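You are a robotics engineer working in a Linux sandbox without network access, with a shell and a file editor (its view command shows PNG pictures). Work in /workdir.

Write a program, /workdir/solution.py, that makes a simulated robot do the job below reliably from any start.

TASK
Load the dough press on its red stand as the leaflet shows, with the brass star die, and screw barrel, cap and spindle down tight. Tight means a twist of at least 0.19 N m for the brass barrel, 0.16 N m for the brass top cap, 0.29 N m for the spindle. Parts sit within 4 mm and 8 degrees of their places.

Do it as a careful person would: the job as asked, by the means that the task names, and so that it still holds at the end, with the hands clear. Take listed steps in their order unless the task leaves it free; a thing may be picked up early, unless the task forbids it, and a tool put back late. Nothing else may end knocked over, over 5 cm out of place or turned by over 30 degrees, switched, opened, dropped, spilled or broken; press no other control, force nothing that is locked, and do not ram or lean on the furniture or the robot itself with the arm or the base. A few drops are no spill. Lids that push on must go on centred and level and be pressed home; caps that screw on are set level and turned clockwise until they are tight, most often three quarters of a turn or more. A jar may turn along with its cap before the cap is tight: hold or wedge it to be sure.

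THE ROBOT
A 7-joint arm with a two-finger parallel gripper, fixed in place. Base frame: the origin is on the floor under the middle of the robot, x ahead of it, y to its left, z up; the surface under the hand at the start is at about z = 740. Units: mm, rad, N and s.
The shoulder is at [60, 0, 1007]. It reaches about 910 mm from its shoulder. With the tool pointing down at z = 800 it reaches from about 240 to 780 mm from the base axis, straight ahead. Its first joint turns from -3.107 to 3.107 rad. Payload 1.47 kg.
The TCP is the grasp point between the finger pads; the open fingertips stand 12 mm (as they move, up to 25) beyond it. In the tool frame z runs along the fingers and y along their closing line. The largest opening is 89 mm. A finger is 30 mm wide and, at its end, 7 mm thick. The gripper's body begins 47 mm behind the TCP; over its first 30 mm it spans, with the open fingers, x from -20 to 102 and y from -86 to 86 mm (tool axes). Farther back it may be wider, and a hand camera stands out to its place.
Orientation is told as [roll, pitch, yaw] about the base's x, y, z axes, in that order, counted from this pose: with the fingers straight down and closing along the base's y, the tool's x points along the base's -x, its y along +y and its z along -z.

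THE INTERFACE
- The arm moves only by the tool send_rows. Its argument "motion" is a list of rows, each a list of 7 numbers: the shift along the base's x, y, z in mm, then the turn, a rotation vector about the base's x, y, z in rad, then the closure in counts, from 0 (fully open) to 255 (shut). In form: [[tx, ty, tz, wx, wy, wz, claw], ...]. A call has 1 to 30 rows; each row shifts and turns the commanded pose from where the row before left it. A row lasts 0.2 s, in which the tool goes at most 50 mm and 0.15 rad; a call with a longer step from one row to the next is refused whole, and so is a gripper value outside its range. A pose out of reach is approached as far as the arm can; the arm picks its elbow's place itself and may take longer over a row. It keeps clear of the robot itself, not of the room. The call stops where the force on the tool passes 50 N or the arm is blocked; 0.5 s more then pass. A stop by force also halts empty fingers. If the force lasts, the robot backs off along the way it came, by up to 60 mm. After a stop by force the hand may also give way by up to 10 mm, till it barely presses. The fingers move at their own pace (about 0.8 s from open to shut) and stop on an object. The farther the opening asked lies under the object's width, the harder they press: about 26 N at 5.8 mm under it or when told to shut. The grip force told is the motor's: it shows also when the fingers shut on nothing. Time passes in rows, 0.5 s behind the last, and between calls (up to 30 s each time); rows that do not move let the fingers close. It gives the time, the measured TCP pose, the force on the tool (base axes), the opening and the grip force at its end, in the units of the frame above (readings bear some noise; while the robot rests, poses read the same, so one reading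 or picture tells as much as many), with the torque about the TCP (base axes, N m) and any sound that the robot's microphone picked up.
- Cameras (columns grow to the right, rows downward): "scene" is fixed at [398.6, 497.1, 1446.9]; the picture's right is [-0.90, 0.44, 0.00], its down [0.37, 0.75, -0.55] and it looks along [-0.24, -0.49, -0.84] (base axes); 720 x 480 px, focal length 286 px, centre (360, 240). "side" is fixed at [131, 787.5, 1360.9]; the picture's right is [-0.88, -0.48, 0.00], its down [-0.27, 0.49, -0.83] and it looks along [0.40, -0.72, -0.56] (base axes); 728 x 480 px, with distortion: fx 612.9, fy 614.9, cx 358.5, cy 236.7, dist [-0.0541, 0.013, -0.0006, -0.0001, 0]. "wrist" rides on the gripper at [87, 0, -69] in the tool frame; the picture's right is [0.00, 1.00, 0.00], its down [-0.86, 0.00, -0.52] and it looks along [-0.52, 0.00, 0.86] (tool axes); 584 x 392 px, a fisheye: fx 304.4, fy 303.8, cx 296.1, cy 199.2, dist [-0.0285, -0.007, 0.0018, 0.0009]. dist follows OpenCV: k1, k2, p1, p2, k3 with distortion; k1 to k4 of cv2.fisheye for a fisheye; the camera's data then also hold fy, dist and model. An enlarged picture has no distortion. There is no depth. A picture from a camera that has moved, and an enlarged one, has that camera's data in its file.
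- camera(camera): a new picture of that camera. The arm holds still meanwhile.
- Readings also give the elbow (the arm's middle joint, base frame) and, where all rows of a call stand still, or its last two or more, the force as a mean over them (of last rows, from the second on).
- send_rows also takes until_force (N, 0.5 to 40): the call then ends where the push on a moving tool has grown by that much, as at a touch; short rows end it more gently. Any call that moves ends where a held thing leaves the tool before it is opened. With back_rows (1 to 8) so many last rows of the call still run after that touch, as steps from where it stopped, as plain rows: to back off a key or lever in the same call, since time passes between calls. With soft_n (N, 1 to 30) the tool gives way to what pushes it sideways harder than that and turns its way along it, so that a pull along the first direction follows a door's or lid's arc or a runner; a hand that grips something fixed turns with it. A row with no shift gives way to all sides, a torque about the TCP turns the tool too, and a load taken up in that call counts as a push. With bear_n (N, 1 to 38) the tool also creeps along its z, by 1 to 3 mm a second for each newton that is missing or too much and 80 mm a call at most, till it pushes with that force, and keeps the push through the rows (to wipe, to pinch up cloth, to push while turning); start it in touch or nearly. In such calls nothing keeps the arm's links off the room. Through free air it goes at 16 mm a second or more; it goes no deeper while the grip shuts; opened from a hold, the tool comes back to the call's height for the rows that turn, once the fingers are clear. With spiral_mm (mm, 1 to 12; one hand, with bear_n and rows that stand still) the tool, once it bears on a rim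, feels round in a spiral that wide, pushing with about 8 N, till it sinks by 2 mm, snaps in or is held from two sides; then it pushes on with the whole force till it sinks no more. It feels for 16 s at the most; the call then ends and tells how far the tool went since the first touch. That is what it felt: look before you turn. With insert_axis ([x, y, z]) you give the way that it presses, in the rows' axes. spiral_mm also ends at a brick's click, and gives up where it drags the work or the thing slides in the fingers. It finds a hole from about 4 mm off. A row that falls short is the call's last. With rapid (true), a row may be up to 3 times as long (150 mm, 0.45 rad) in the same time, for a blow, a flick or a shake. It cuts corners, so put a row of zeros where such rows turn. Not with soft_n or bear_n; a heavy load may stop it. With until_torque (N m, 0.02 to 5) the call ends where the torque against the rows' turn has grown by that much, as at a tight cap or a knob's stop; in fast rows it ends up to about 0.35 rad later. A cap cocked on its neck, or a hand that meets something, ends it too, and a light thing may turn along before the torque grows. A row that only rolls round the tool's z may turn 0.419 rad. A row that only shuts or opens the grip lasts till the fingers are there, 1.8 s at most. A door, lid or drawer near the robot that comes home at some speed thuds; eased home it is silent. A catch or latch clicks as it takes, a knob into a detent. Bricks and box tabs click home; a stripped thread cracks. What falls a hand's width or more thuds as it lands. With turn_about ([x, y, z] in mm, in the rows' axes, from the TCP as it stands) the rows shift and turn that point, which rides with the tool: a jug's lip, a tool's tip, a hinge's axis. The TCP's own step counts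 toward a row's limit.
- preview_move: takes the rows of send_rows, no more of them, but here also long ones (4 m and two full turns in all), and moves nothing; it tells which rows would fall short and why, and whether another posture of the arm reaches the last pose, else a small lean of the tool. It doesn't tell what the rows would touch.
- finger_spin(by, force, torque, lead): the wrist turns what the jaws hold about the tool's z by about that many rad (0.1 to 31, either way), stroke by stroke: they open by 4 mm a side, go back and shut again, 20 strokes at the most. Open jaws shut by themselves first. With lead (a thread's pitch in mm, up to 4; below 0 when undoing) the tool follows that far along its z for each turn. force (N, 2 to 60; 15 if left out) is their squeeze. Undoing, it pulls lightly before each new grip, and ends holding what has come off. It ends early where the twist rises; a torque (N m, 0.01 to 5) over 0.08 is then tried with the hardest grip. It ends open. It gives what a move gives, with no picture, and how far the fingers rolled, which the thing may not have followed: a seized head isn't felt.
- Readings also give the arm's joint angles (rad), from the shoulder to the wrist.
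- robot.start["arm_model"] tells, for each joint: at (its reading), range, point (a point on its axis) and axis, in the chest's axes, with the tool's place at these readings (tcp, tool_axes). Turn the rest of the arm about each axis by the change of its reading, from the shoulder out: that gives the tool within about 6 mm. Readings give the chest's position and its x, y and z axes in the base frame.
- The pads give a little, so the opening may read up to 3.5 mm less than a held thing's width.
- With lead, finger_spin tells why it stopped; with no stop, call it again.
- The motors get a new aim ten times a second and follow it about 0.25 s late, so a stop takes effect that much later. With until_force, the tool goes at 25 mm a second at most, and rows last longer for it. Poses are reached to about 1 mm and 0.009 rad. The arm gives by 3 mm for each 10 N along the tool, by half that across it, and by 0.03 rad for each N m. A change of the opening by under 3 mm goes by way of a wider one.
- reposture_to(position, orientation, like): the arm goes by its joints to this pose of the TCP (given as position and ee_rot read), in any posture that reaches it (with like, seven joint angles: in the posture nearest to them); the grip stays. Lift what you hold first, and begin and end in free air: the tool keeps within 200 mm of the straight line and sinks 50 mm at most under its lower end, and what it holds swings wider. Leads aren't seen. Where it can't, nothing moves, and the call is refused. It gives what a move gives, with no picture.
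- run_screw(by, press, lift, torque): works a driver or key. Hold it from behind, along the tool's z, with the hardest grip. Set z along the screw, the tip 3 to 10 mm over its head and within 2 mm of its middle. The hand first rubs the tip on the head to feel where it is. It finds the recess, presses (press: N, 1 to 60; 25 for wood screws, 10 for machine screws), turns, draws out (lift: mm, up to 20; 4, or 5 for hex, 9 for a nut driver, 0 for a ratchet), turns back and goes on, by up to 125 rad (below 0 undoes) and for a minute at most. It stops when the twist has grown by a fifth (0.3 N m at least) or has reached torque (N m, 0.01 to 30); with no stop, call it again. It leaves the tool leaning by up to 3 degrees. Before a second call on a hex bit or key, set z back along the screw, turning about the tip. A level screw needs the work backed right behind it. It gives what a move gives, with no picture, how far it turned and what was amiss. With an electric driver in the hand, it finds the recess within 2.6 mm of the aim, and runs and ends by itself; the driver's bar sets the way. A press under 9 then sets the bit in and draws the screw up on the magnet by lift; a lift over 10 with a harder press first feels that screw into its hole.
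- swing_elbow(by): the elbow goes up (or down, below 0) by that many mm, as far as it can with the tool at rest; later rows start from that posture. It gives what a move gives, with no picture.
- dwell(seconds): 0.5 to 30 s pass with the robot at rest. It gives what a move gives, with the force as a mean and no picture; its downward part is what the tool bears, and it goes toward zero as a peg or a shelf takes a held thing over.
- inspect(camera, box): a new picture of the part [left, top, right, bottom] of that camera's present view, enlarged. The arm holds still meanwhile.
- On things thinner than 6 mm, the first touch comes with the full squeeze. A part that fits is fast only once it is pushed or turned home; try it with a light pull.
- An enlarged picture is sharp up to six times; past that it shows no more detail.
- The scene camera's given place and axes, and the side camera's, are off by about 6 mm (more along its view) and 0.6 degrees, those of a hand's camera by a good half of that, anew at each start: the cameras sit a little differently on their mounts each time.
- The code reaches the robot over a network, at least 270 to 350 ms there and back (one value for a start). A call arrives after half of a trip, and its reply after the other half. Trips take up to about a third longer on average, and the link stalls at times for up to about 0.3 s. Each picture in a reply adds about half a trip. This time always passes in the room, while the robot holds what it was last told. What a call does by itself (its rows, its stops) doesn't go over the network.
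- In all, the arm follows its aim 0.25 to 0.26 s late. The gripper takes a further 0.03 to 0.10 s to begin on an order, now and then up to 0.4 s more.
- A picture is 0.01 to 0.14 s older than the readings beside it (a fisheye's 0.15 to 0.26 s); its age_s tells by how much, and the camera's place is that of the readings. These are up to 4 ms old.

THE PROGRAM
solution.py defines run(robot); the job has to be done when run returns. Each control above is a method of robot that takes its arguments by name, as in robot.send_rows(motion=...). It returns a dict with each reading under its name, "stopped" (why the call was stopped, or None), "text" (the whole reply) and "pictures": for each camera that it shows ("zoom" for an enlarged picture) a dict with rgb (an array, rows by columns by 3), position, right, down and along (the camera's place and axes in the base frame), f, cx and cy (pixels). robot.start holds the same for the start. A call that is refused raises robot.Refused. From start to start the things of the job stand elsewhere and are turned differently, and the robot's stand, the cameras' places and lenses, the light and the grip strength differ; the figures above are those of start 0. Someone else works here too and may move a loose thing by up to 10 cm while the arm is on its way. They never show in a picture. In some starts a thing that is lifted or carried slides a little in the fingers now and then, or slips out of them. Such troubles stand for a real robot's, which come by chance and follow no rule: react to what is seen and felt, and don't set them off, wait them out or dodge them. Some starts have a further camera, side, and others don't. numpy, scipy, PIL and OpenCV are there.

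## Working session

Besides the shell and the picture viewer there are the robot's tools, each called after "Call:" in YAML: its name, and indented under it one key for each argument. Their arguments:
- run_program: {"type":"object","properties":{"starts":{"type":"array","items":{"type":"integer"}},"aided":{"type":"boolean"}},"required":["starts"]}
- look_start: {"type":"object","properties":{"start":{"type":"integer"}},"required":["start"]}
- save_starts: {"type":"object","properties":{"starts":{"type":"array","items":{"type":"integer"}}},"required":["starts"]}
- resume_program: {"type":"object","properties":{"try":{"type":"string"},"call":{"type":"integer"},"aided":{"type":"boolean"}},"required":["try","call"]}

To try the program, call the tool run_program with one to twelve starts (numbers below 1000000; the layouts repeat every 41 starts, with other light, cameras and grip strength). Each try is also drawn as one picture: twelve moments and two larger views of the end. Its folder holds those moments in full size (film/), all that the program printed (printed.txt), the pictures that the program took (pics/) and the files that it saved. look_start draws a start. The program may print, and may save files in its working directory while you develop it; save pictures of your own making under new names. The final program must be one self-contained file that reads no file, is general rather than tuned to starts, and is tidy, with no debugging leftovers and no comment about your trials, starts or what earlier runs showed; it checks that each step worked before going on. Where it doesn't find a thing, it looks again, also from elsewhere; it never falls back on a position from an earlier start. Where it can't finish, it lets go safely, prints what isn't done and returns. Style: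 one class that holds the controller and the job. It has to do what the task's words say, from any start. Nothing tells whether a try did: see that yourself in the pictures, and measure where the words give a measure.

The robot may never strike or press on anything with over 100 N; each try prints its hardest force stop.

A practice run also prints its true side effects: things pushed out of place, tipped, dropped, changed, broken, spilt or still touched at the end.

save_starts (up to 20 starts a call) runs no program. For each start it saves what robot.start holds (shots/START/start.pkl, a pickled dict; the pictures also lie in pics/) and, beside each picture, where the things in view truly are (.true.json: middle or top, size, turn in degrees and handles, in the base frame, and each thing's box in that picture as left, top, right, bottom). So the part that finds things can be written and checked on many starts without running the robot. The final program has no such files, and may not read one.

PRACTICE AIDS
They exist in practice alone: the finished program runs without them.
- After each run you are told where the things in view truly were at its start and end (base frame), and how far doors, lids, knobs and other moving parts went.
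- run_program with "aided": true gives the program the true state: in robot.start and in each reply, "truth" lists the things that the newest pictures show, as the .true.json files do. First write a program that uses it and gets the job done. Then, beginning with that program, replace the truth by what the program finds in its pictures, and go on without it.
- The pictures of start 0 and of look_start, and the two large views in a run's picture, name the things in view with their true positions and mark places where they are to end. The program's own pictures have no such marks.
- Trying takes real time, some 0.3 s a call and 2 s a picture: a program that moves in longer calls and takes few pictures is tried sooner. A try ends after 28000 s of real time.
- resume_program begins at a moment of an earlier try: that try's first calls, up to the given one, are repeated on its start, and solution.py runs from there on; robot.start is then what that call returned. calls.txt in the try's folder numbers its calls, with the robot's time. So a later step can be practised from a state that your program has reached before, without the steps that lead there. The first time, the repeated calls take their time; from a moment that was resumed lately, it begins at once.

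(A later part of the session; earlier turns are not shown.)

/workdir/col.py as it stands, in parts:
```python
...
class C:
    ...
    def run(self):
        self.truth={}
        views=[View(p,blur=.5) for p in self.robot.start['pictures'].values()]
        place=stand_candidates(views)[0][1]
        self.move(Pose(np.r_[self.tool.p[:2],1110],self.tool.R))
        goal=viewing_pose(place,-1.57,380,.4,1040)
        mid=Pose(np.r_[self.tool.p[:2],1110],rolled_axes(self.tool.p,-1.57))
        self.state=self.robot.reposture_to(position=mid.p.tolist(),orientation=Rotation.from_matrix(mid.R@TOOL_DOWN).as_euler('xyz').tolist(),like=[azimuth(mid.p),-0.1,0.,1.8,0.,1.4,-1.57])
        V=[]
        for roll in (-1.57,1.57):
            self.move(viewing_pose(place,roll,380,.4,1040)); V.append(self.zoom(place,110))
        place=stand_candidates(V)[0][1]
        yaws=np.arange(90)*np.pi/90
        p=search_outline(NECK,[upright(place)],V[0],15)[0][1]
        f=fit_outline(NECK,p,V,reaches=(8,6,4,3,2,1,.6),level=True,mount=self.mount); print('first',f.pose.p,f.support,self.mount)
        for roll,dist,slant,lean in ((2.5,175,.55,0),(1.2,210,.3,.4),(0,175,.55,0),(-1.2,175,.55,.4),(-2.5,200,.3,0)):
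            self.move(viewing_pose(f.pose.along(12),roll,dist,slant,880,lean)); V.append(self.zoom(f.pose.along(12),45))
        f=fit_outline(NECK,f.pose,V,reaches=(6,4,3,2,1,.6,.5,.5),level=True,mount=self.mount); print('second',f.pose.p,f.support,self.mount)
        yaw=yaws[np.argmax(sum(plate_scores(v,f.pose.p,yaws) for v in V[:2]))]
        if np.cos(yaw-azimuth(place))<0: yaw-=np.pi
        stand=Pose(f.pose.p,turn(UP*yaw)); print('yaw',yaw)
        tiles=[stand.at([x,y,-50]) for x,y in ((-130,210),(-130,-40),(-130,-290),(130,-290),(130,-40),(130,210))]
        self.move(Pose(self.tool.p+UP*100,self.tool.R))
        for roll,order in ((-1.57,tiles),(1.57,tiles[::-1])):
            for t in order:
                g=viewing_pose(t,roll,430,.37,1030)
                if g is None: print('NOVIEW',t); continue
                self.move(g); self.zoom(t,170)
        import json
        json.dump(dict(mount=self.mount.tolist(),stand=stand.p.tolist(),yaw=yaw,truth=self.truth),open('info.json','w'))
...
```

View /workdir/v/m1.png

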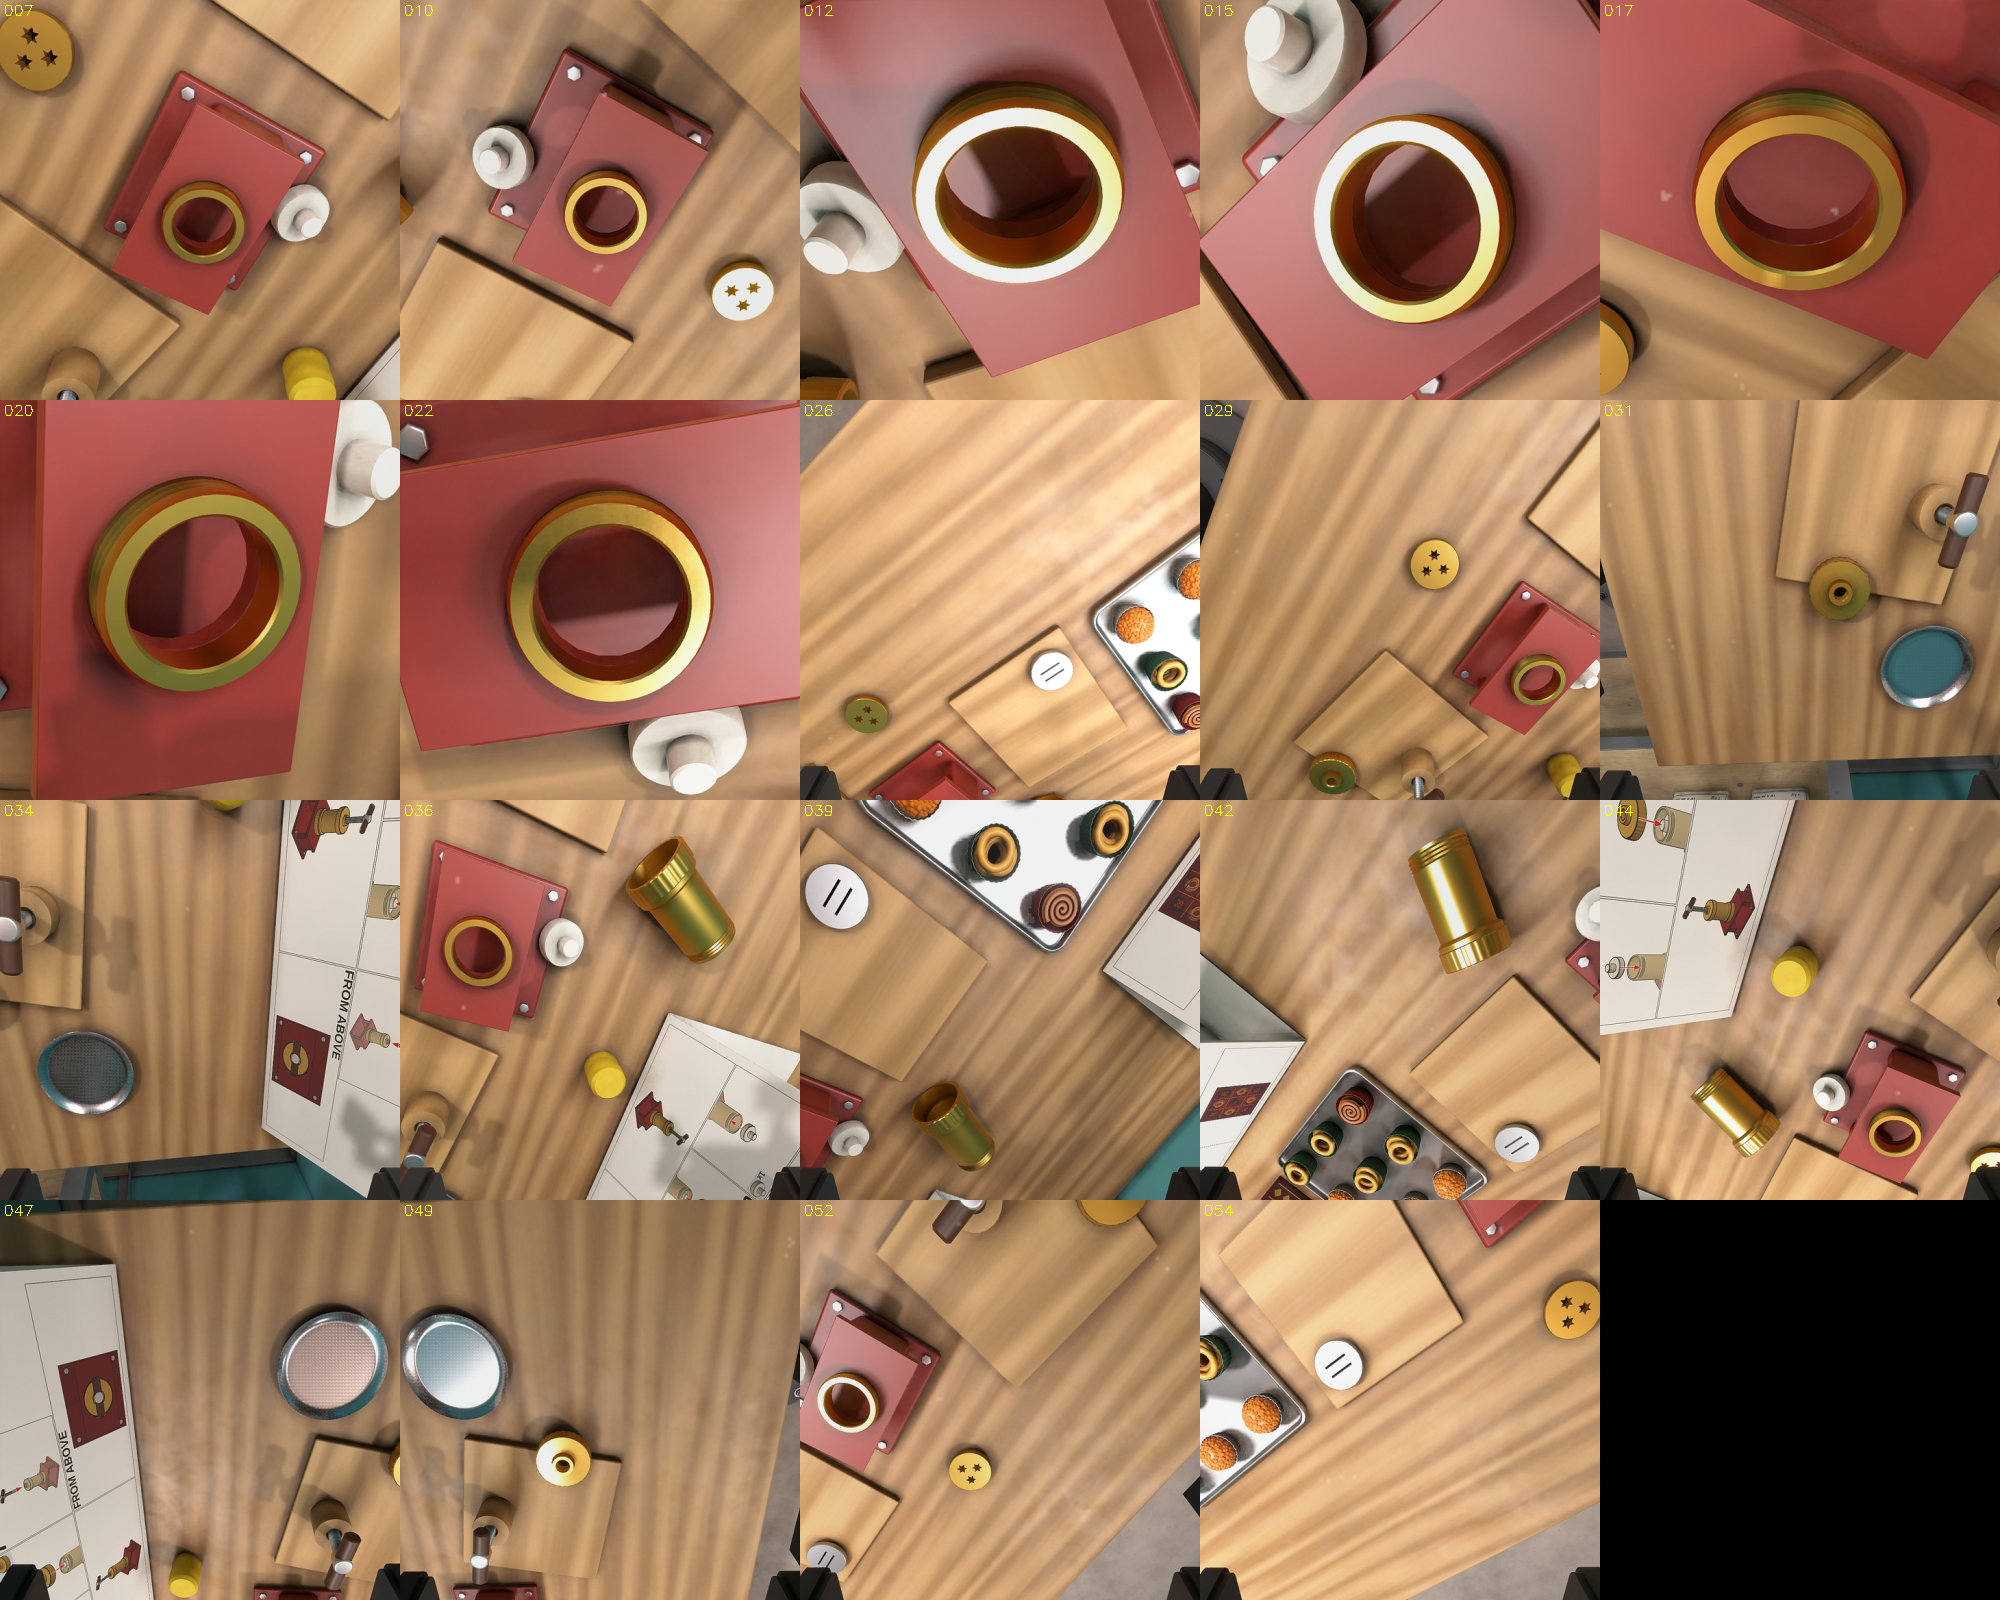

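Call:
run_program:
  starts: [1,2,3,4,5,6,7,8,9,10,11,12]
  aided: true

```text
start 1: the program ran to its end; ended at 80 s after 41 calls; force stops 0; side effects: none; picture: runs/013_start1/film.png
truly, at the start (base frame, mm): brass star die middle [430.0, 121.0, 746.0], turned -96.0 degrees; dough roll middle [416.0, -276.0, 764.0], turned 174.0 degrees; white piston middle [660.0, 43.0, 753.0], turned 157.0 degrees; brass barrel middle [364.0, -34.0, 787.0], turned 75.0 degrees; brass top cap middle [549.0, -380.0, 760.0], turned 103.0 degrees; spindle middle [638.0, -134.0, 796.0], turned -79.0 degrees; die board middle [545.0, 185.0, 745.0], turned -90.0 degrees; spindle board middle [594.0, -142.0, 765.0], turned -79.0 degrees; steel ribbon die middle [495.0, 227.0, 755.0], turned -90.0 degrees; orange laddu middle [490.0, 340.0, 763.0], turned -176.0 degrees; press leaflet middle [842.0, -80.0, 873.0], turned -95.0 degrees; cup of fried rings middle [563.0, 340.0, 760.0], turned -35.0 degrees; steel saucer middle [529.0, -318.0, 746.0], turned 91.0 degrees; cup of fried coils middle [636.0, 340.0, 760.0], turned 106.0 degrees
truly, at the end (base frame, mm): brass star die middle [430.0, 121.0, 746.0], turned -96.0 degrees; dough roll middle [416.0, -276.0, 764.0], turned 174.0 degrees; white piston middle [660.0, 43.0, 753.0], turned 157.0 degrees; brass barrel middle [364.0, -34.0, 787.0], turned 75.0 degrees; brass top cap middle [549.0, -380.0, 760.0], turned 103.0 degrees; spindle middle [638.0, -134.0, 796.0], turned -79.0 degrees; steel ribbon die middle [495.0, 227.0, 755.0], turned -90.0 degrees; die board middle [545.0, 185.0, 745.0], turned -90.0 degrees; orange laddu middle [490.0, 340.0, 763.0], turned -176.0 degrees; cup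 of fried rings middle [563.0, 340.0, 760.0], turned -35.0 degrees; orange laddu middle [490.0, 413.0, 763.0], turned 137.0 degrees; cup of fried coils middle [636.0, 340.0, 760.0], turned 106.0 degrees; cup of fried rings middle [563.0, 413.0, 760.0], turned -82.0 degrees; square steel tray middle [563.0, 413.0, 746.0], turned -90.0 degrees; cup of fried rings middle [636.0, 413.0, 760.0], turned 59.0 degrees; orange laddu middle [490.0, 486.0, 763.0], turned 90.0 degrees
first [519.9624  20.2886 798.6711] 0.6756756901741028 [-0.1862  1.5134  0.9339 -0.0018 -0.0002 -0.    ]
second [519.8028  20.2621 802.3828] 0.8884628415107727 [-0.658   1.119  -2.4387 -0.0078  0.0012 -0.0028]
yaw -0.034906585039886195

start 2: the program ran to its end; ended at 77 s after 41 calls; force stops 0; side effects: none; picture: runs/013_start2/film.png
truly, at the start (base frame, mm): brass star die middle [656.0, 13.0, 746.0], turned 22.0 degrees; dough roll middle [360.0, -264.0, 764.0], turned 154.0 degrees; white piston middle [745.0, -210.0, 753.0], turned -55.0 degrees; brass barrel middle [867.0, -129.0, 792.0], turned -161.0 degrees; brass top cap middle [546.0, -91.0, 752.0], turned -113.0 degrees; spindle middle [581.0, -372.0, 796.0], turned -128.0 degrees
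truly, at the end (base frame, mm): brass star die middle [656.0, 13.0, 746.0], turned 22.0 degrees; dough roll middle [360.0, -264.0, 764.0], turned 154.0 degrees; white piston middle [745.0, -210.0, 753.0], turned -55.0 degrees; brass barrel middle [867.0, -129.0, 792.0], turned -161.0 degrees; brass top cap middle [546.0, -91.0, 752.0], turned -113.0 degrees; spindle middle [581.0, -372.0, 796.0], turned -128.0 degrees; steel ribbon die middle [758.0, -13.0, 755.0], turned -135.0 degrees; die board middle [763.0, -78.0, 745.0], turned -135.0 degrees; orange laddu middle [834.0, 71.0, 763.0], turned 139.0 degrees; cup of fried rings middle [886.0, 19.0, 760.0], turned -80.0 degrees; orange laddu middle [886.0, 122.0, 763.0], turned 92.0 degrees; cup of fried coils middle [938.0, -33.0, 760.0], turned 61.0 degrees; cup of fried rings middle [938.0, 71.0, 760.0], turned -127.0 degrees; square steel tray middle [938.0, 71.0, 746.0], turned -135.0 degrees
first [ 628.2041 -180.0628  803.6051] 0.5756756663322449 [-0.005   0.9537  0.6143 -0.0013  0.0002  0.0001]
second [ 629.0921 -178.4047  800.4902] 0.5595054030418396 [-1.5214 -0.2723  5.103   0.0049  0.0043 -0.008 ]
yaw -0.837758040957278

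start 3: the program ran to its end; ended at 79 s after 41 calls; force stops 0; side effects: none; picture: runs/013_start3/film.png
truly, at the start (base frame, mm): brass star die middle [451.0, 17.0, 746.0], turned -151.0 degrees; dough roll middle [476.0, -180.0, 764.0], turned 84.0 degrees; white piston middle [782.0, 110.0, 753.0], turned 7.0 degrees; brass barrel middle [457.0, 117.0, 787.0], turned -69.0 degrees; brass top cap middle [759.0, -174.0, 752.0], turned -27.0 degrees; spindle middle [690.0, -55.0, 796.0], turned -90.0 degrees
truly, at the end (base frame, mm): brass star die middle [451.0, 17.0, 746.0], turned -151.0 degrees; dough roll middle [476.0, -180.0, 764.0], turned 84.0 degrees; white piston middle [782.0, 110.0, 753.0], turned 7.0 degrees; brass barrel middle [457.0, 117.0, 787.0], turned -69.0 degrees; brass top cap middle [759.0, -174.0, 752.0], turned -27.0 degrees; spindle middle [690.0, -55.0, 796.0], turned -90.0 degrees; steel ribbon die middle [595.0, 327.0, 755.0], turned -90.0 degrees; die board middle [645.0, 285.0, 745.0], turned -90.0 degrees; orange laddu middle [590.0, 440.0, 763.0], turned -176.0 degrees; cup of fried rings middle [663.0, 440.0, 760.0], turned -35.0 degrees; orange laddu middle [590.0, 513.0, 763.0], turned 137.0 degrees; cup of fried coils middle [736.0, 440.0, 760.0], turned 106.0 degrees; cup of fried rings middle [663.0, 513.0, 760.0], turned -82.0 degrees; square steel tray middle [663.0, 513.0, 746.0], turned -90.0 degrees
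first [621.5887 117.9903 797.7407] 0.4162161946296692 [-0.3167 -0.9147 -0.4718  0.001  -0.0003 -0.    ]
second [621.8895 118.5346 794.5071] 0.596126914024353 [-2.7353 -2.5742  5.4638  0.0029  0.0065 -0.0062]
yaw 0.03490658503988659
SHORT t: 69.0
position: [678.1, -214.1, 1071.0]
ee_rot: [-0.195, -0.004, 1.34]
wrist_force: [-0.8, -0.3, 0.1]
mean force: [0.08, -0.28, 0.08]
wrist_torque: [0.0, -0.03, -0.01]
opening: 88.5
grip_force: 0.0
joint angles: [0.175, 0.635, -0.874, 1.105, 0.543, 1.41, 1.216]
elbow: [265.1, -5.6, 1222.6]
joints allow a turn about the tool's z of: [1.92, -4.538]
chest position: [0.0, 0.2, 1007.0]
chest axes: [[1.0, 0.0, 0.0], [0.0, 1.0, 0.0], [0.0, 0.0, 1.0]]
SHORT t: 74.9
position: [507.9, 2.1, 1073.6]
ee_rot: [-0.002, 0.002, 1.742]
wrist_force: [0.0, 0.3, -0.4]
mean force: [-0.32, 0.73, 0.01]
wrist_torque: [-0.01, -0.02, 0.0]
opening: 88.5
grip_force: 0.1
joint angles: [0.888, -0.161, -0.81, 1.852, -0.12, 1.401, 1.503]
elbow: [79.7, -36.4, 1301.2]
joints allow a turn about the tool's z of: [1.571, -5.236]
chest position: [0.0, 0.2, 1007.0]
chest axes: [[1.0, 0.0, 0.0], [0.0, 1.0, 0.0], [0.0, 0.0, 1.0]]

start 4: the program ran to its end; ended at 82 s after 41 calls; force stops 0; side effects: none; picture: runs/013_start4/film.png
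truly, at the start (base frame, mm): brass star die middle [666.0, 157.0, 746.0], turned 31.0 degrees; dough roll middle [375.0, -117.0, 764.0], turned 94.0 degrees; white piston middle [678.0, -241.0, 759.0], turned -25.0 degrees; brass barrel middle [493.0, 223.0, 797.0], turned 102.0 degrees; brass top cap middle [536.0, -128.0, 762.0], turned 178.0 degrees; spindle middle [590.0, -55.0, 796.0], turned -90.0 degrees; spindle board middle [545.0, -55.0, 765.0], turned -90.0 degrees; steel saucer middle [612.0, -241.0, 746.0], turned 68.0 degrees
truly, at the end (base frame, mm): brass star die middle [666.0, 157.0, 746.0], turned 31.0 degrees; dough roll middle [375.0, -117.0, 764.0], turned 94.0 degrees; white piston middle [678.0, -241.0, 759.0], turned -25.0 degrees; brass barrel middle [493.0, 223.0, 797.0], turned 102.0 degrees; brass top cap middle [536.0, -128.0, 762.0], turned 178.0 degrees; spindle middle [590.0, -55.0, 796.0], turned -90.0 degrees; steel ribbon die middle [407.0, 314.0, 755.0], turned -81.0 degrees; die board middle [463.0, 280.0, 745.0], turned -81.0 degrees; orange laddu middle [490.0, 440.0, 763.0], turned -176.0 degrees; cup of fried rings middle [563.0, 440.0, 760.0], turned -35.0 degrees; orange laddu middle [490.0, 513.0, 763.0], turned 137.0 degrees; cup of fried coils middle [636.0, 440.0, 760.0], turned 106.0 degrees; cup of fried rings middle [563.0, 513.0, 760.0], turned -82.0 degrees; square steel tray middle [563.0, 513.0, 746.0], turned -90.0 degrees; cup of fried rings middle [636.0, 513.0, 760.0], turned 59.0 degrees
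first [520.2283 119.946  806.2175] 0.6036590337753296 [ 1.0165  1.3059  0.8017 -0.0014  0.0012  0.0002]
second [519.8469 119.6957 802.4779] 0.8482770323753357 [ 1.5704 -0.0978  3.426  -0.0004 -0.0015  0.0003]
yaw 0.03490658503988659
SHORT t: 72.2
position: [607.9, -219.1, 1082.9]
ee_rot: [-0.098, 0.004, 1.299]
wrist_force: [0.0, 0.0, -0.3]
mean force: [-0.38, -0.53, -0.14]
wrist_torque: [-0.03, -0.01, 0.02]
opening: 88.8
grip_force: 0.1
joint angles: [0.176, 0.41, -0.759, 1.307, 0.302, 1.436, 1.29]
elbow: [217.6, -10.8, 1260.5]
joints allow a turn about the tool's z of: [1.92, -4.538]
chest position: [0.0, 0.0, 1007.0]
chest axes: [[1.0, -0.0001, 0.0], [0.0001, 1.0, 0.0], [0.0, 0.0, 1.0]]

start 5: the program ran to its end; ended at 82 s after 41 calls; force stops 0; side effects: none; picture: runs/013_start5/film.png
truly, at the start (base frame, mm): brass star die middle [410.0, 157.0, 746.0], turned -172.0 degrees; dough roll middle [676.0, 63.0, 764.0], turned 58.0 degrees; white piston middle [336.0, 100.0, 753.0], turned -164.0 degrees; brass barrel middle [367.0, 305.0, 787.0], turned 67.0 degrees; brass top cap middle [568.0, -106.0, 759.0], turned -13.0 degrees; spindle middle [592.0, 50.0, 796.0], turned -92.0 degrees; spindle board middle [547.0, 51.0, 765.0], turned -92.0 degrees; steel saucer middle [619.0, -158.0, 746.0], turned 58.0 degrees; press leaflet middle [847.0, 128.0, 873.0], turned -84.0 degrees
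truly, at the end (base frame, mm): brass star die middle [410.0, 157.0, 746.0], turned -172.0 degrees; dough roll middle [676.0, 63.0, 764.0], turned 58.0 degrees; white piston middle [336.0, 100.0, 753.0], turned -164.0 degrees; brass barrel middle [367.0, 305.0, 787.0], turned 67.0 degrees; brass top cap middle [568.0, -106.0, 759.0], turned -13.0 degrees; spindle middle [592.0, 50.0, 796.0], turned -92.0 degrees; steel ribbon die middle [495.0, 427.0, 755.0], turned -90.0 degrees; die board middle [545.0, 385.0, 745.0], turned -90.0 degrees; orange laddu middle [490.0, 540.0, 763.0], turned -176.0 degrees; cup of fried rings middle [563.0, 540.0, 760.0], turned -35.0 degrees; orange laddu middle [490.0, 613.0, 763.0], turned 137.0 degrees; cup of fried coils middle [636.0, 540.0, 760.0], turned 106.0 degrees; cup of fried rings middle [563.0, 613.0, 760.0], turned -82.0 degrees; square steel tray middle [563.0, 613.0, 746.0], turned -90.0 degrees; cup of fried rings middle [636.0, 613.0, 760.0], turned 59.0 degrees; orange laddu middle [490.0, 686.0, 763.0], turned 90.0 degrees
first [519.6715 219.9657 802.0404] 0.7864865064620972 [-1.5299 -0.2406 -0.1294  0.0001 -0.0017 -0.0002]
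second [519.5751 220.0179 802.5363] 0.9017181992530823 [-1.639  -0.3815  0.5028 -0.0009 -0.0007 -0.0048]
yaw -0.034906585039886195

start 6: the program ran to its end; ended at 76 s after 41 calls; force stops 0; side effects: none; picture: runs/013_start6/film.png
truly, at the start (base frame, mm): brass star die middle [476.0, 423.0, 756.0], turned 83.0 degrees; dough roll middle [397.0, -68.0, 764.0], turned 15.0 degrees; white piston middle [682.0, 48.0, 753.0], turned 101.0 degrees; brass barrel middle [437.0, 236.0, 787.0], turned 131.0 degrees; brass top cap middle [492.0, -52.0, 763.0], turned 70.0 degrees; spindle middle [590.0, 45.0, 796.0], turned -90.0 degrees; die board middle [459.0, 393.0, 745.0], turned -101.0 degrees; steel ribbon die middle [418.0, 444.0, 755.0], turned -101.0 degrees; orange laddu middle [490.0, 540.0, 763.0], turned -176.0 degrees; cup of fried rings middle [563.0, 540.0, 760.0], turned -35.0 degrees; orange laddu middle [490.0, 613.0, 763.0], turned 137.0 degrees; cup of fried coils middle [636.0, 540.0, 760.0], turned 106.0 degrees; spindle board middle [545.0, 45.0, 765.0], turned -90.0 degrees; cup of fried rings middle [563.0, 613.0, 760.0], turned -82.0 degrees; square steel tray middle [563.0, 613.0, 746.0], turned -90.0 degrees; cup of fried rings middle [636.0, 613.0, 760.0], turned 59.0 degrees
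truly, at the end (base frame, mm): brass star die middle [476.0, 423.0, 756.0], turned 83.0 degrees; dough roll middle [397.0, -68.0, 764.0], turned 15.0 degrees; white piston middle [682.0, 48.0, 753.0], turned 101.0 degrees; brass barrel middle [437.0, 236.0, 787.0], turned 131.0 degrees; brass top cap middle [492.0, -52.0, 763.0], turned 70.0 degrees; spindle middle [590.0, 45.0, 796.0], turned -90.0 degrees; steel ribbon die middle [418.0, 444.0, 755.0], turned -101.0 degrees; die board middle [459.0, 393.0, 745.0], turned -101.0 degrees; orange laddu middle [490.0, 540.0, 763.0], turned -176.0 degrees; cup of fried rings middle [563.0, 540.0, 760.0], turned -35.0 degrees; orange laddu middle [490.0, 613.0, 763.0], turned 137.0 degrees; cup of fried coils middle [636.0, 540.0, 760.0], turned 106.0 degrees; cup of fried rings middle [563.0, 613.0, 760.0], turned -82.0 degrees; square steel tray middle [563.0, 613.0, 746.0], turned -90.0 degrees; cup of fried rings middle [636.0, 613.0, 760.0], turned 59.0 degrees; orange laddu middle [490.0, 686.0, 763.0], turned 90.0 degrees
SHORT t: 12.9
position: [543.0, 170.6, 1085.8]
ee_rot: [0.001, 0.003, 2.025]
wrist_force: [0.6, -1.3, 0.0]
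mean force: [0.13, 0.13, 0.11]
wrist_torque: [-0.01, 0.01, -0.01]
opening: 89.1
grip_force: 0.0
joint angles: [0.548, 0.124, -0.225, 1.555, 0.024, 1.466, 1.438]
elbow: [136.1, 32.8, 1288.4]
joints allow a turn about the tool's z of: [1.571, -4.538]
chest position: [0.2, 0.1, 1007.0]
chest axes: [[1.0, 0.0, 0.0], [0.0, 1.0, 0.0], [0.0, 0.0, 1.0]]
first [521.285  222.0786 800.0879] 0.5438152551651001 [-0.113   0.1742  0.1265 -0.0003 -0.0002 -0.0001]
second [519.9541 219.5241 803.4316] 0.8559860587120056 [-2.0896  1.5193 -1.3194 -0.0054  0.0003 -0.0104]
yaw -0.034906585039886195
SHORT t: 48.0
position: [650.0, -6.8, 1089.5]
ee_rot: [-0.002, -0.002, -1.707]
wrist_force: [-0.6, -0.1, -0.6]
mean force: [0.47, 0.29, 0.18]
wrist_torque: [-0.01, -0.02, 0.01]
opening: 89.1
grip_force: 0.1
joint angles: [0.412, 0.522, -0.679, 1.08, 0.316, 1.637, -1.613]
elbow: [239.4, 45.7, 1243.7]
joints allow a turn about the tool's z of: [4.887, -1.571]
chest position: [0.2, 0.1, 1007.0]
chest axes: [[1.0, 0.0, 0.0], [0.0, 1.0, 0.0], [0.0, 0.0, 1.0]]
SHORT t: 53.8
position: [559.7, 443.6, 1077.9]
ee_rot: [0.198, 0.0, -0.953]
wrist_force: [-0.1, -0.6, -0.9]
mean force: [-0.09, 1.02, 0.28]
wrist_torque: [0.01, 0.01, 0.0]
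opening: 89.1
grip_force: 0.0
joint angles: [0.96, 0.6, -0.4, 0.984, 0.218, 1.395, -1.559]
elbow: [194.5, 157.1, 1218.6]
joints allow a turn about the tool's z of: [4.887, -1.571]
chest position: [0.2, 0.1, 1007.0]
chest axes: [[1.0, 0.0, 0.0], [0.0, 1.0, 0.0], [0.0, 0.0, 1.0]]

start 7: the program ran to its end; ended at 74 s after 41 calls; force stops 0; side effects: none; picture: runs/013_start7/film.png
truly, at the start (base frame, mm): brass star die middle [588.0, 280.0, 752.0], turned -92.0 degrees; dough roll middle [650.0, -12.0, 764.0], turned -40.0 degrees; white piston middle [381.0, 151.0, 753.0], turned -134.0 degrees; brass barrel middle [653.0, 469.0, 793.0], turned 83.0 degrees; brass top cap middle [397.0, -20.0, 752.0], turned 63.0 degrees; spindle middle [595.0, 144.0, 796.0], turned -92.0 degrees
truly, at the end (base frame, mm): brass star die middle [588.0, 280.0, 752.0], turned -92.0 degrees; dough roll middle [650.0, -12.0, 764.0], turned -40.0 degrees; white piston middle [381.0, 151.0, 753.0], turned -134.0 degrees; brass barrel middle [653.0, 469.0, 793.0], turned 83.0 degrees; brass top cap middle [397.0, -20.0, 752.0], turned 63.0 degrees; spindle middle [595.0, 144.0, 796.0], turned -92.0 degrees; steel ribbon die middle [495.0, 527.0, 755.0], turned -90.0 degrees; die board middle [545.0, 485.0, 745.0], turned -90.0 degrees; orange laddu middle [490.0, 640.0, 763.0], turned -176.0 degrees; cup of fried rings middle [563.0, 640.0, 760.0], turned -35.0 degrees; orange laddu middle [490.0, 713.0, 763.0], turned 137.0 degrees; cup of fried coils middle [636.0, 640.0, 760.0], turned 106.0 degrees; cup of fried rings middle [563.0, 713.0, 760.0], turned -82.0 degrees; square steel tray middle [563.0, 713.0, 746.0], turned -90.0 degrees
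44, 1.41, -1.37]
elbow: [78.9, -1.3, 1304.5]
joints allow a turn about the tool's z of: [4.363, -1.745]
chest position: [-0.2, 0.1, 1007.0]
chest axes: [[1.0, 0.0, 0.0], [0.0, 1.0, 0.0], [0.0, 0.0, 1.0]]
SHORT t: 44.5
position: [375.2, 104.0, 1087.6]
ee_rot: [-0.002, 0.002, -1.463]
wrist_force: [0.0, -0.1, 0.7]
mean force: [-0.09, -0.36, -0.04]
wrist_torque: [0.03, 0.01, 0.0]
opening: 88.6
grip_force: 0.0
joint angles: [0.951, -0.565, -0.457, 2.15, -0.237, 1.513, -1.108]
elbow: [9.4, -111.9, 1282.1]
joints allow a turn about the tool's z of: [4.538, -3.142]
chest position: [-0.2, 0.1, 1007.0]
chest axes: [[1.0, 0.0, 0.0], [0.0, 1.0, 0.0], [0.0, 0.0, 1.0]]
SHORT t: 50.2
position: [584.9, 323.8, 1080.7]
ee_rot: [0.093, 0.0, -1.133]
wrist_force: [0.0, -0.3, 0.1]
mean force: [-0.28, 0.47, 0.14]
wrist_torque: [0.01, -0.02, 0.01]
opening: 88.6
grip_force: 0.0
joint angles: [0.962, 0.511, -0.628, 1.133, 0.297, 1.489, -1.607]
elbow: [190.0, 129.7, 1243.9]
joints allow a turn about the tool's z of: [4.887, -1.571]
chest position: [-0.2, 0.1, 1007.0]
chest axes: [[1.0, 0.0, 0.0], [0.0, 1.0, 0.0], [0.0, 0.0, 1.0]]
SHORT t: 52.8
position: [540.2, 513.1, 1073.5]
ee_rot: [0.302, -0.002, -0.848]
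wrist_force: [0.2, -0.5, -0.7]
mean force: [-0.04, 0.53, 0.12]
wrist_torque: [0.0, 0.01, -0.01]
opening: 88.6
grip_force: 0.1
joint angles: [1.107, 0.672, -0.52, 0.953, 0.323, 1.283, -1.606]
elbow: [177.5, 183.1, 1205.7]
joints allow a turn about the tool's z of: [4.887, -1.571]
chest position: [-0.2, 0.1, 1007.0]
chest axes: [[1.0, 0.0001, 0.0], [-0.0001, 1.0, 0.0], [0.0, 0.0, 1.0]]
SHORT t: 64.7
position: [643.0, -39.7, 1079.6]
ee_rot: [0.002, -0.002, 1.618]
wrist_force: [-0.4, 0.1, 0.0]
mean force: [0.01, -0.34, 0.22]
wrist_torque: [-0.01, -0.01, -0.04]
opening: 88.6
grip_force: 0.0
joint angles: [0.614, 0.654, -1.162, 1.147, 0.599, 1.679, 1.14]
elbow: [245.7, 72.9, 1224.3]
joints allow a turn about the tool's z of: [2.094, -4.363]
chest position: [-0.2, 0.1, 1007.0]
chest axes: [[1.0, 0.0, 0.0], [0.0, 1.0, 0.0], [0.0, 0.0, 1.0]]
SHORT t: 70.5
position: [438.7, 238.7, 1086.3]
ee_rot: [-0.002, -0.009, 2.283]
wrist_force: [-0.3, 0.1, 0.3]
mean force: [-0.07, 0.7, -0.03]
wrist_torque: [0.06, -0.01, 0.0]
opening: 88.6
grip_force: 0.1
joint angles: [2.063, 0.63, -1.936, 1.775, 0.59, 1.616, 0.937]
elbow: [27.1, 162.2, 1255.7]
joints allow a turn about the tool's z of: [2.443, -4.363]
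chest position: [-0.2, 0.1, 1007.0]
chest axes: [[1.0, 0.0, 0.0], [0.0, 1.0, 0.0], [0.0, 0.0, 1.0]]

start 8: the program ran to its end; ended at 77 s after 41 calls; force stops 0; side effects: none; picture: runs/013_start8/film.png
truly, at the start (base frame, mm): brass star die middle [416.0, 322.0, 746.0], turned 160.0 degrees; dough roll middle [320.0, 244.0, 764.0], turned -109.0 degrees; white piston middle [666.0, 63.0, 760.0], turned 49.0 degrees; brass barrel middle [589.0, 522.0, 797.0], turned 111.0 degrees; brass top cap middle [487.0, -40.0, 760.0], turned 144.0 degrees; spindle middle [619.0, 141.0, 796.0], turned -92.0 degrees; steel ribbon die middle [473.0, 540.0, 755.0], turned -101.0 degrees; die board middle [514.0, 489.0, 745.0], turned -101.0 degrees; orange laddu middle [490.0, 640.0, 763.0], turned -176.0 degrees; cup of fried rings middle [563.0, 640.0, 760.0], turned -35.0 degrees; orange laddu middle [490.0, 713.0, 763.0], turned 137.0 degrees
truly, at the end (base frame, mm): brass star die middle [416.0, 322.0, 746.0], turned 160.0 degrees; dough roll middle [320.0, 244.0, 764.0], turned -109.0 degrees; white piston middle [666.0, 63.0, 760.0], turned 49.0 degrees; brass barrel middle [589.0, 522.0, 797.0], turned 111.0 degrees; brass top cap middle [487.0, -40.0, 760.0], turned 144.0 degrees; spindle middle [619.0, 141.0, 796.0], turned -92.0 degrees; steel ribbon die middle [473.0, 540.0, 755.0], turned -101.0 degrees; die board middle [514.0, 489.0, 745.0], turned -101.0 degrees; orange laddu middle [490.0, 640.0, 763.0], turned -176.0 degrees; cup of fried rings middle [563.0, 640.0, 760.0], turned -35.0 degrees; orange laddu middle [490.0, 713.0, 763.0], turned 137.0 degrees; cup of fried coils middle [636.0, 640.0, 760.0], turned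 106.0 degrees; cup of fried rings middle [563.0, 713.0, 760.0], turned -82.0 degrees; square steel tray middle [563.0, 713.0, 746.0], turned -90.0 degrees
first [518.4873 318.1231 797.4168] 0.5891891717910767 [ 0.5659 -0.7739 -0.4505  0.0009  0.0006  0.0001]
second [519.1792 319.5761 800.5498] 0.4610905945301056 [ 3.2656  1.0932 -5.0173  0.0014 -0.0068 -0.0046]
yaw 0.0
SHORT t: 64.1
position: [649.4, 198.0, 1081.1]
ee_rot: [-0.098, 0.0, 2.018]
wrist_force: [0.8, -0.1, 0.1]
mean force: [-0.34, -0.43, -0.01]
wrist_torque: [-0.01, -0.03, -0.01]
opening: 88.7
grip_force: 0.1
joint angles: [0.876, 0.625, -0.949, 1.091, 0.532, 1.552, 1.192]
elbow: [219.0, 122.6, 1228.1]
joints allow a turn about the tool's z of: [1.92, -4.363]
chest position: [-0.1, -0.1, 1007.0]
chest axes: [[1.0, 0.0, 0.0], [0.0, 1.0, 0.0], [0.0, 0.0, 1.0]]
SHORT t: 67.1
position: [651.0, -33.0, 1085.6]
ee_rot: [0.0, 0.0, 1.619]
wrist_force: [-0.2, 0.4, -0.8]
mean force: [-0.48, -0.53, 0.24]
wrist_torque: [0.02, 0.03, 0.0]
opening: 88.7
grip_force: 0.1
joint angles: [0.534, 0.637, -1.031, 1.072, 0.539, 1.686, 1.194]
elbow: [253.4, 62.8, 1226.7]
joints allow a turn about the tool's z of: [1.92, -4.363]
chest position: [-0.1, -0.1, 1007.0]
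chest axes: [[1.0, 0.0, 0.0], [0.0, 1.0, 0.0], [0.0, 0.0, 1.0]]
SHORT t: 76.3
position: [429.5, 471.6, 1084.7]
ee_rot: [-0.099, 0.003, 2.586]
wrist_force: [-0.5, 0.1, 1.2]
mean force: [0.19, 0.83, 0.11]
wrist_torque: [0.02, -0.01, -0.03]
opening: 88.7
grip_force: 0.1
joint angles: [1.403, 0.438, -0.705, 1.25, 0.302, 1.454, 1.293]
elbow: [125.3, 152.1, 1255.0]
joints allow a turn about the tool's z of: [1.92, -4.538]
chest position: [-0.1, -0.1, 1007.0]
chest axes: [[1.0, 0.0, 0.0], [0.0, 1.0, 0.0], [0.0, 0.0, 1.0]]

start 9: the program ran to its end; ended at 77 s after 41 calls; force stops 0; side effects: none; picture: runs/013_start9/film.png
truly, at the start (base frame, mm): brass star die middle [648.0, 368.0, 746.0], turned -3.0 degrees; dough roll middle [679.0, 24.0, 764.0], turned -4.0 degrees; white piston middle [685.0, 291.0, 753.0], turned 143.0 degrees; brass barrel middle [696.0, 487.0, 787.0], turned 22.0 degrees; brass top cap middle [298.0, 107.0, 752.0], turned 18.0 degrees; spindle middle [597.0, 137.0, 796.0], turned -93.0 degrees; spindle board middle [552.0, 140.0, 765.0], turned -93.0 degrees; die board middle [545.0, 485.0, 745.0], turned -90.0 degrees; steel ribbon die middle [495.0, 527.0, 755.0], turned -90.0 degrees
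truly, at the end (base frame, mm): brass star die middle [648.0, 368.0, 746.0], turned -3.0 degrees; dough roll middle [679.0, 24.0, 764.0], turned -4.0 degrees; white piston middle [685.0, 291.0, 753.0], turned 143.0 degrees; brass barrel middle [696.0, 487.0, 787.0], turned 22.0 degrees; brass top cap middle [298.0, 107.0, 752.0], turned 18.0 degrees; spindle middle [597.0, 137.0, 796.0], turned -93.0 degrees; steel ribbon die middle [495.0, 527.0, 755.0], turned -90.0 degrees; die board middle [545.0, 485.0, 745.0], turned -90.0 degrees; orange laddu middle [490.0, 640.0, 763.0], turned -176.0 degrees; cup of fried rings middle [563.0, 640.0, 760.0], turned -35.0 degrees; orange laddu middle [490.0, 713.0, 763.0], turned 137.0 degrees; cup of fried coils middle [636.0, 640.0, 760.0], turned 106.0 degrees; cup of fried rings middle [563.0, 713.0, 760.0], turned -82.0 degrees; square steel tray middle [563.0, 713.0, 746.0], turned -90.0 degrees
first [522.5673 320.2442 797.6969] 0.5211696624755859 [-1.8156 -0.4995 -0.2731  0.0006 -0.0021 -0.0003]
second [519.6621 319.3906 802.9498] 0.8473253846168518 [-4.6266  1.8197 -4.9062  0.0009 -0.0014 -0.0055]
yaw -0.034906585039886195

start 10: the program ran to its end; ended at 81 s after 41 calls; force stops 0; side effects: none; picture: runs/013_start10/film.png
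truly, at the start (base frame, mm): brass star die middle [595.0, 305.0, 751.0], turned 137.0 degrees; dough roll middle [615.0, -98.0, 764.0], turned -85.0 degrees; white piston middle [522.0, 50.0, 763.0], turned 53.0 degrees; brass barrel middle [700.0, 417.0, 787.0], turned -103.0 degrees; brass top cap middle [655.0, 206.0, 752.0], turned -133.0 degrees; spindle middle [582.0, 52.0, 796.0], turned -90.0 degrees; steel ribbon die middle [489.0, 429.0, 755.0], turned -86.0 degrees; die board middle [542.0, 391.0, 745.0], turned -86.0 degrees; spindle board middle [537.0, 52.0, 765.0], turned -90.0 degrees
truly, at the end (base frame, mm): brass star die middle [595.0, 305.0, 751.0], turned 137.0 degrees; dough roll middle [615.0, -98.0, 764.0], turned -85.0 degrees; white piston middle [522.0, 50.0, 763.0], turned 53.0 degrees; brass barrel middle [700.0, 417.0, 787.0], turned -103.0 degrees; brass top cap middle [655.0, 206.0, 752.0], turned -133.0 degrees; spindle middle [582.0, 52.0, 796.0], turned -90.0 degrees; steel ribbon die middle [489.0, 429.0, 755.0], turned -86.0 degrees; die board middle [542.0, 391.0, 745.0], turned -86.0 degrees; orange laddu middle [490.0, 540.0, 763.0], turned -176.0 degrees; cup of fried rings middle [563.0, 540.0, 760.0], turned -35.0 degrees; orange laddu middle [490.0, 613.0, 763.0], turned 137.0 degrees; cup of fried coils middle [636.0, 540.0, 760.0], turned 106.0 degrees; cup of fried rings middle [563.0, 613.0, 760.0], turned -82.0 degrees; square steel tray middle [563.0, 613.0, 746.0], turned -90.0 degrees; cup of fried rings middle [636.0, 613.0, 760.0], turned 59.0 degrees; orange laddu middle [490.0, 686.0, 763.0], turned 90.0 degrees
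first [521.9861 217.9741 805.4355] 0.6540540456771851 [ 0.5735  0.0316  0.0352 -0.0004  0.0007  0.0001]
second [522.1241 217.6914 799.616 ] 0.5236002206802368 [-0.3318 -2.6555  5.3886  0.      0.0028  0.0015]
yaw -0.06981317007977328

start 11: the program ran to its end; ended at 77 s after 41 calls; force stops 0; side effects: none; picture: runs/013_start11/film.png
truly, at the start (base frame, mm): brass star die middle [424.0, 318.0, 746.0], turned -171.0 degrees; dough roll middle [468.0, -57.0, 764.0], turned -46.0 degrees; white piston middle [652.0, 268.0, 753.0], turned 15.0 degrees; brass barrel middle [552.0, 506.0, 797.0], turned -176.0 degrees; brass top cap middle [717.0, 191.0, 752.0], turned -94.0 degrees; spindle middle [599.0, 102.0, 796.0], turned -96.0 degrees; steel ribbon die middle [484.0, 492.0, 755.0], turned -86.0 degrees
truly, at the end (base frame, mm): brass star die middle [424.0, 318.0, 746.0], turned -171.0 degrees; dough roll middle [468.0, -57.0, 764.0], turned -46.0 degrees; white piston middle [652.0, 268.0, 753.0], turned 15.0 degrees; brass barrel middle [552.0, 506.0, 797.0], turned -176.0 degrees; brass top cap middle [717.0, 191.0, 752.0], turned -94.0 degrees; spindle middle [599.0, 102.0, 796.0], turned -96.0 degrees; steel ribbon die middle [484.0, 492.0, 755.0], turned -86.0 degrees; die board middle [537.0, 454.0, 745.0], turned -86.0 degrees; orange laddu middle [540.0, 590.0, 763.0], turned -176.0 degrees; cup of fried rings middle [613.0, 590.0, 760.0], turned -35.0 degrees; orange laddu middle [540.0, 663.0, 763.0], turned 137.0 degrees; cup of fried coils middle [686.0, 590.0, 760.0], turned 106.0 degrees; cup of fried rings middle [613.0, 663.0, 760.0], turned -82.0 degrees; square steel tray middle [613.0, 663.0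, 746.0], turned -90.0 degrees
first [570.22   269.7648 801.3294] 0.7268760800361633 [-0.2398 -0.543  -0.3128  0.0005 -0.0003 -0.    ]
second [569.8838 269.7327 802.2861] 0.8509440422058105 [ 0.8487  0.2852 -1.1547  0.0012 -0.0034 -0.004 ]
yaw -0.034906585039886195
SHORT t: 43.6
position: [400.5, 296.5, 1085.6]
ee_rot: [0.0, 0.0, -1.012]
wrist_force: [0.5, 0.4, -0.4]
mean force: [-0.32, -0.46, 0.04]
wrist_torque: [-0.01, 0.01, 0.0]
opening: 88.9
grip_force: 0.1
joint angles: [1.012, -0.096, -0.279, 1.801, -0.026, 1.431, -1.391]
elbow: [85.1, 11.8, 1305.7]
joints allow a turn about the tool's z of: [4.363, -1.571]
chest position: [-0.0, -0.1, 1007.0]
chest axes: [[1.0, 0.0, 0.0], [0.0, 1.0, 0.0], [0.0, 0.0, 1.0]]

start 12: the program ran to its end; ended at 77 s after 41 calls; force stops 0; side effects: none; picture: runs/013_start12/film.png
truly, at the start (base frame, mm): brass star die middle [471.0, 419.0, 751.0], turned -46.0 degrees; dough roll middle [400.0, -108.0, 764.0], turned -60.0 degrees; white piston middle [417.0, 1.0, 753.0], turned 85.0 degrees; brass barrel middle [723.0, 348.0, 787.0], turned -110.0 degrees; brass top cap middle [657.0, 220.0, 757.0], turned 53.0 degrees; spindle middle [640.0, 95.0, 796.0], turned -90.0 degrees; spindle board middle [595.0, 95.0, 765.0], turned -90.0 degrees; steel saucer middle [565.0, -75.0, 746.0], turned 90.0 degrees; press leaflet middle [838.0, 74.0, 873.0], turned -97.0 degrees
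truly, at the end (base frame, mm): brass star die middle [471.0, 419.0, 751.0], turned -46.0 degrees; dough roll middle [400.0, -108.0, 764.0], turned -60.0 degrees; white piston middle [417.0, 1.0, 753.0], turned 85.0 degrees; brass barrel middle [723.0, 348.0, 787.0], turned -110.0 degrees; brass top cap middle [657.0, 220.0, 757.0], turned 53.0 degrees; spindle middle [640.0, 95.0, 796.0], turned -90.0 degrees; steel ribbon die middle [534.0, 481.0, 755.0], turned -100.0 degrees; die board middle [576.0, 431.0, 745.0], turned -100.0 degrees; orange laddu middle [540.0, 590.0, 763.0], turned -176.0 degrees; cup of fried rings middle [613.0, 590.0, 760.0], turned -35.0 degrees; orange laddu middle [540.0, 663.0, 763.0], turned 137.0 degrees; cup of fried coils middle [686.0, 590.0, 760.0], turned 106.0 degrees; cup of fried rings middle [613.0, 663.0, 760.0], turned -82.0 degrees; square steel tray middle [613.0, 663.0, 746.0], turned -90.0 degrees; cup of fried rings middle [686.0, 663.0, 760.0], turned 59.0 degrees
first [570.0697 270.5476 803.0608] 0.6667506694793701 [ 0.1619 -0.4143 -0.2327  0.0003  0.0002  0.0001]
second [570.0179 270.6015 801.5574] 0.8764354586601257 [-0.301  -0.6736  0.4022  0.0014  0.0009  0.0028]
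yaw -0.06981317007977328
SHORT t: 43.7
position: [398.4, 294.1, 1085.0]
ee_rot: [-0.004, 0.003, -1.003]
wrist_force: [0.2, -0.6, 0.5]
mean force: [-0.05, -0.91, -0.22]
wrist_torque: [0.0, -0.01, 0.0]
opening: 88.9
grip_force: 0.0
joint angles: [0.597, -0.101, 0.11, 1.813, 0.014, 1.431, -1.433]
elbow: [74.6, 16.2, 1307.1]
joints allow a turn about the tool's z of: [4.363, -1.571]
chest position: [-0.1, -0.1, 1007.1]
chest axes: [[1.0, 0.0, 0.0], [0.0, 1.0, 0.0], [0.0, 0.0, 1.0]]
SHORT t: 73.4
position: [470.3, 184.2, 1084.1]
ee_rot: [0.004, 0.002, 2.138]
wrist_force: [0.3, 0.0, -0.4]
mean force: [0.18, 0.51, -0.34]
wrist_torque: [0.02, 0.04, -0.02]
opening: 88.9
grip_force: 0.0
joint angles: [0.915, -0.108, -0.459, 1.81, -0.051, 1.429, 1.468]
elbow: [89.2, -2.5, 1304.9]
joints allow a turn about the tool's z of: [1.571, -4.538]
chest position: [-0.1, -0.1, 1007.1]
chest axes: [[1.0, 0.0, 0.0], [0.0, 1.0, 0.0], [0.0, 0.0, 1.0]]
SHORT t: 76.3
position: [489.8, 423.9, 1081.4]
ee_rot: [-0.106, -0.006, 2.464]
wrist_force: [0.0, 0.8, 0.3]
mean force: [0.04, 0.86, 0.24]
wrist_torque: [-0.05, 0.0, -0.01]
opening: 88.9
grip_force: 0.0
joint angles: [1.028, 0.393, -0.353, 1.25, 0.161, 1.419, 1.368]
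elbow: [157.4, 124.7, 1258.5]
joints allow a turn about the tool's z of: [1.745, -4.538]
chest position: [-0.1, -0.1, 1007.1]
chest axes: [[1.0, 0.0, 0.0], [0.0, 1.0, 0.0], [0.0, 0.0, 1.0]]
```

```bash
cd /workdir; sed -i "/SHORT/d; s/; print('first'.*//; s/; print('second'.*//; s/; print('yaw',yaw)//" col.py; cat src/[a-e]_*.py col.py > solution.py
```

```text
(no output)
```

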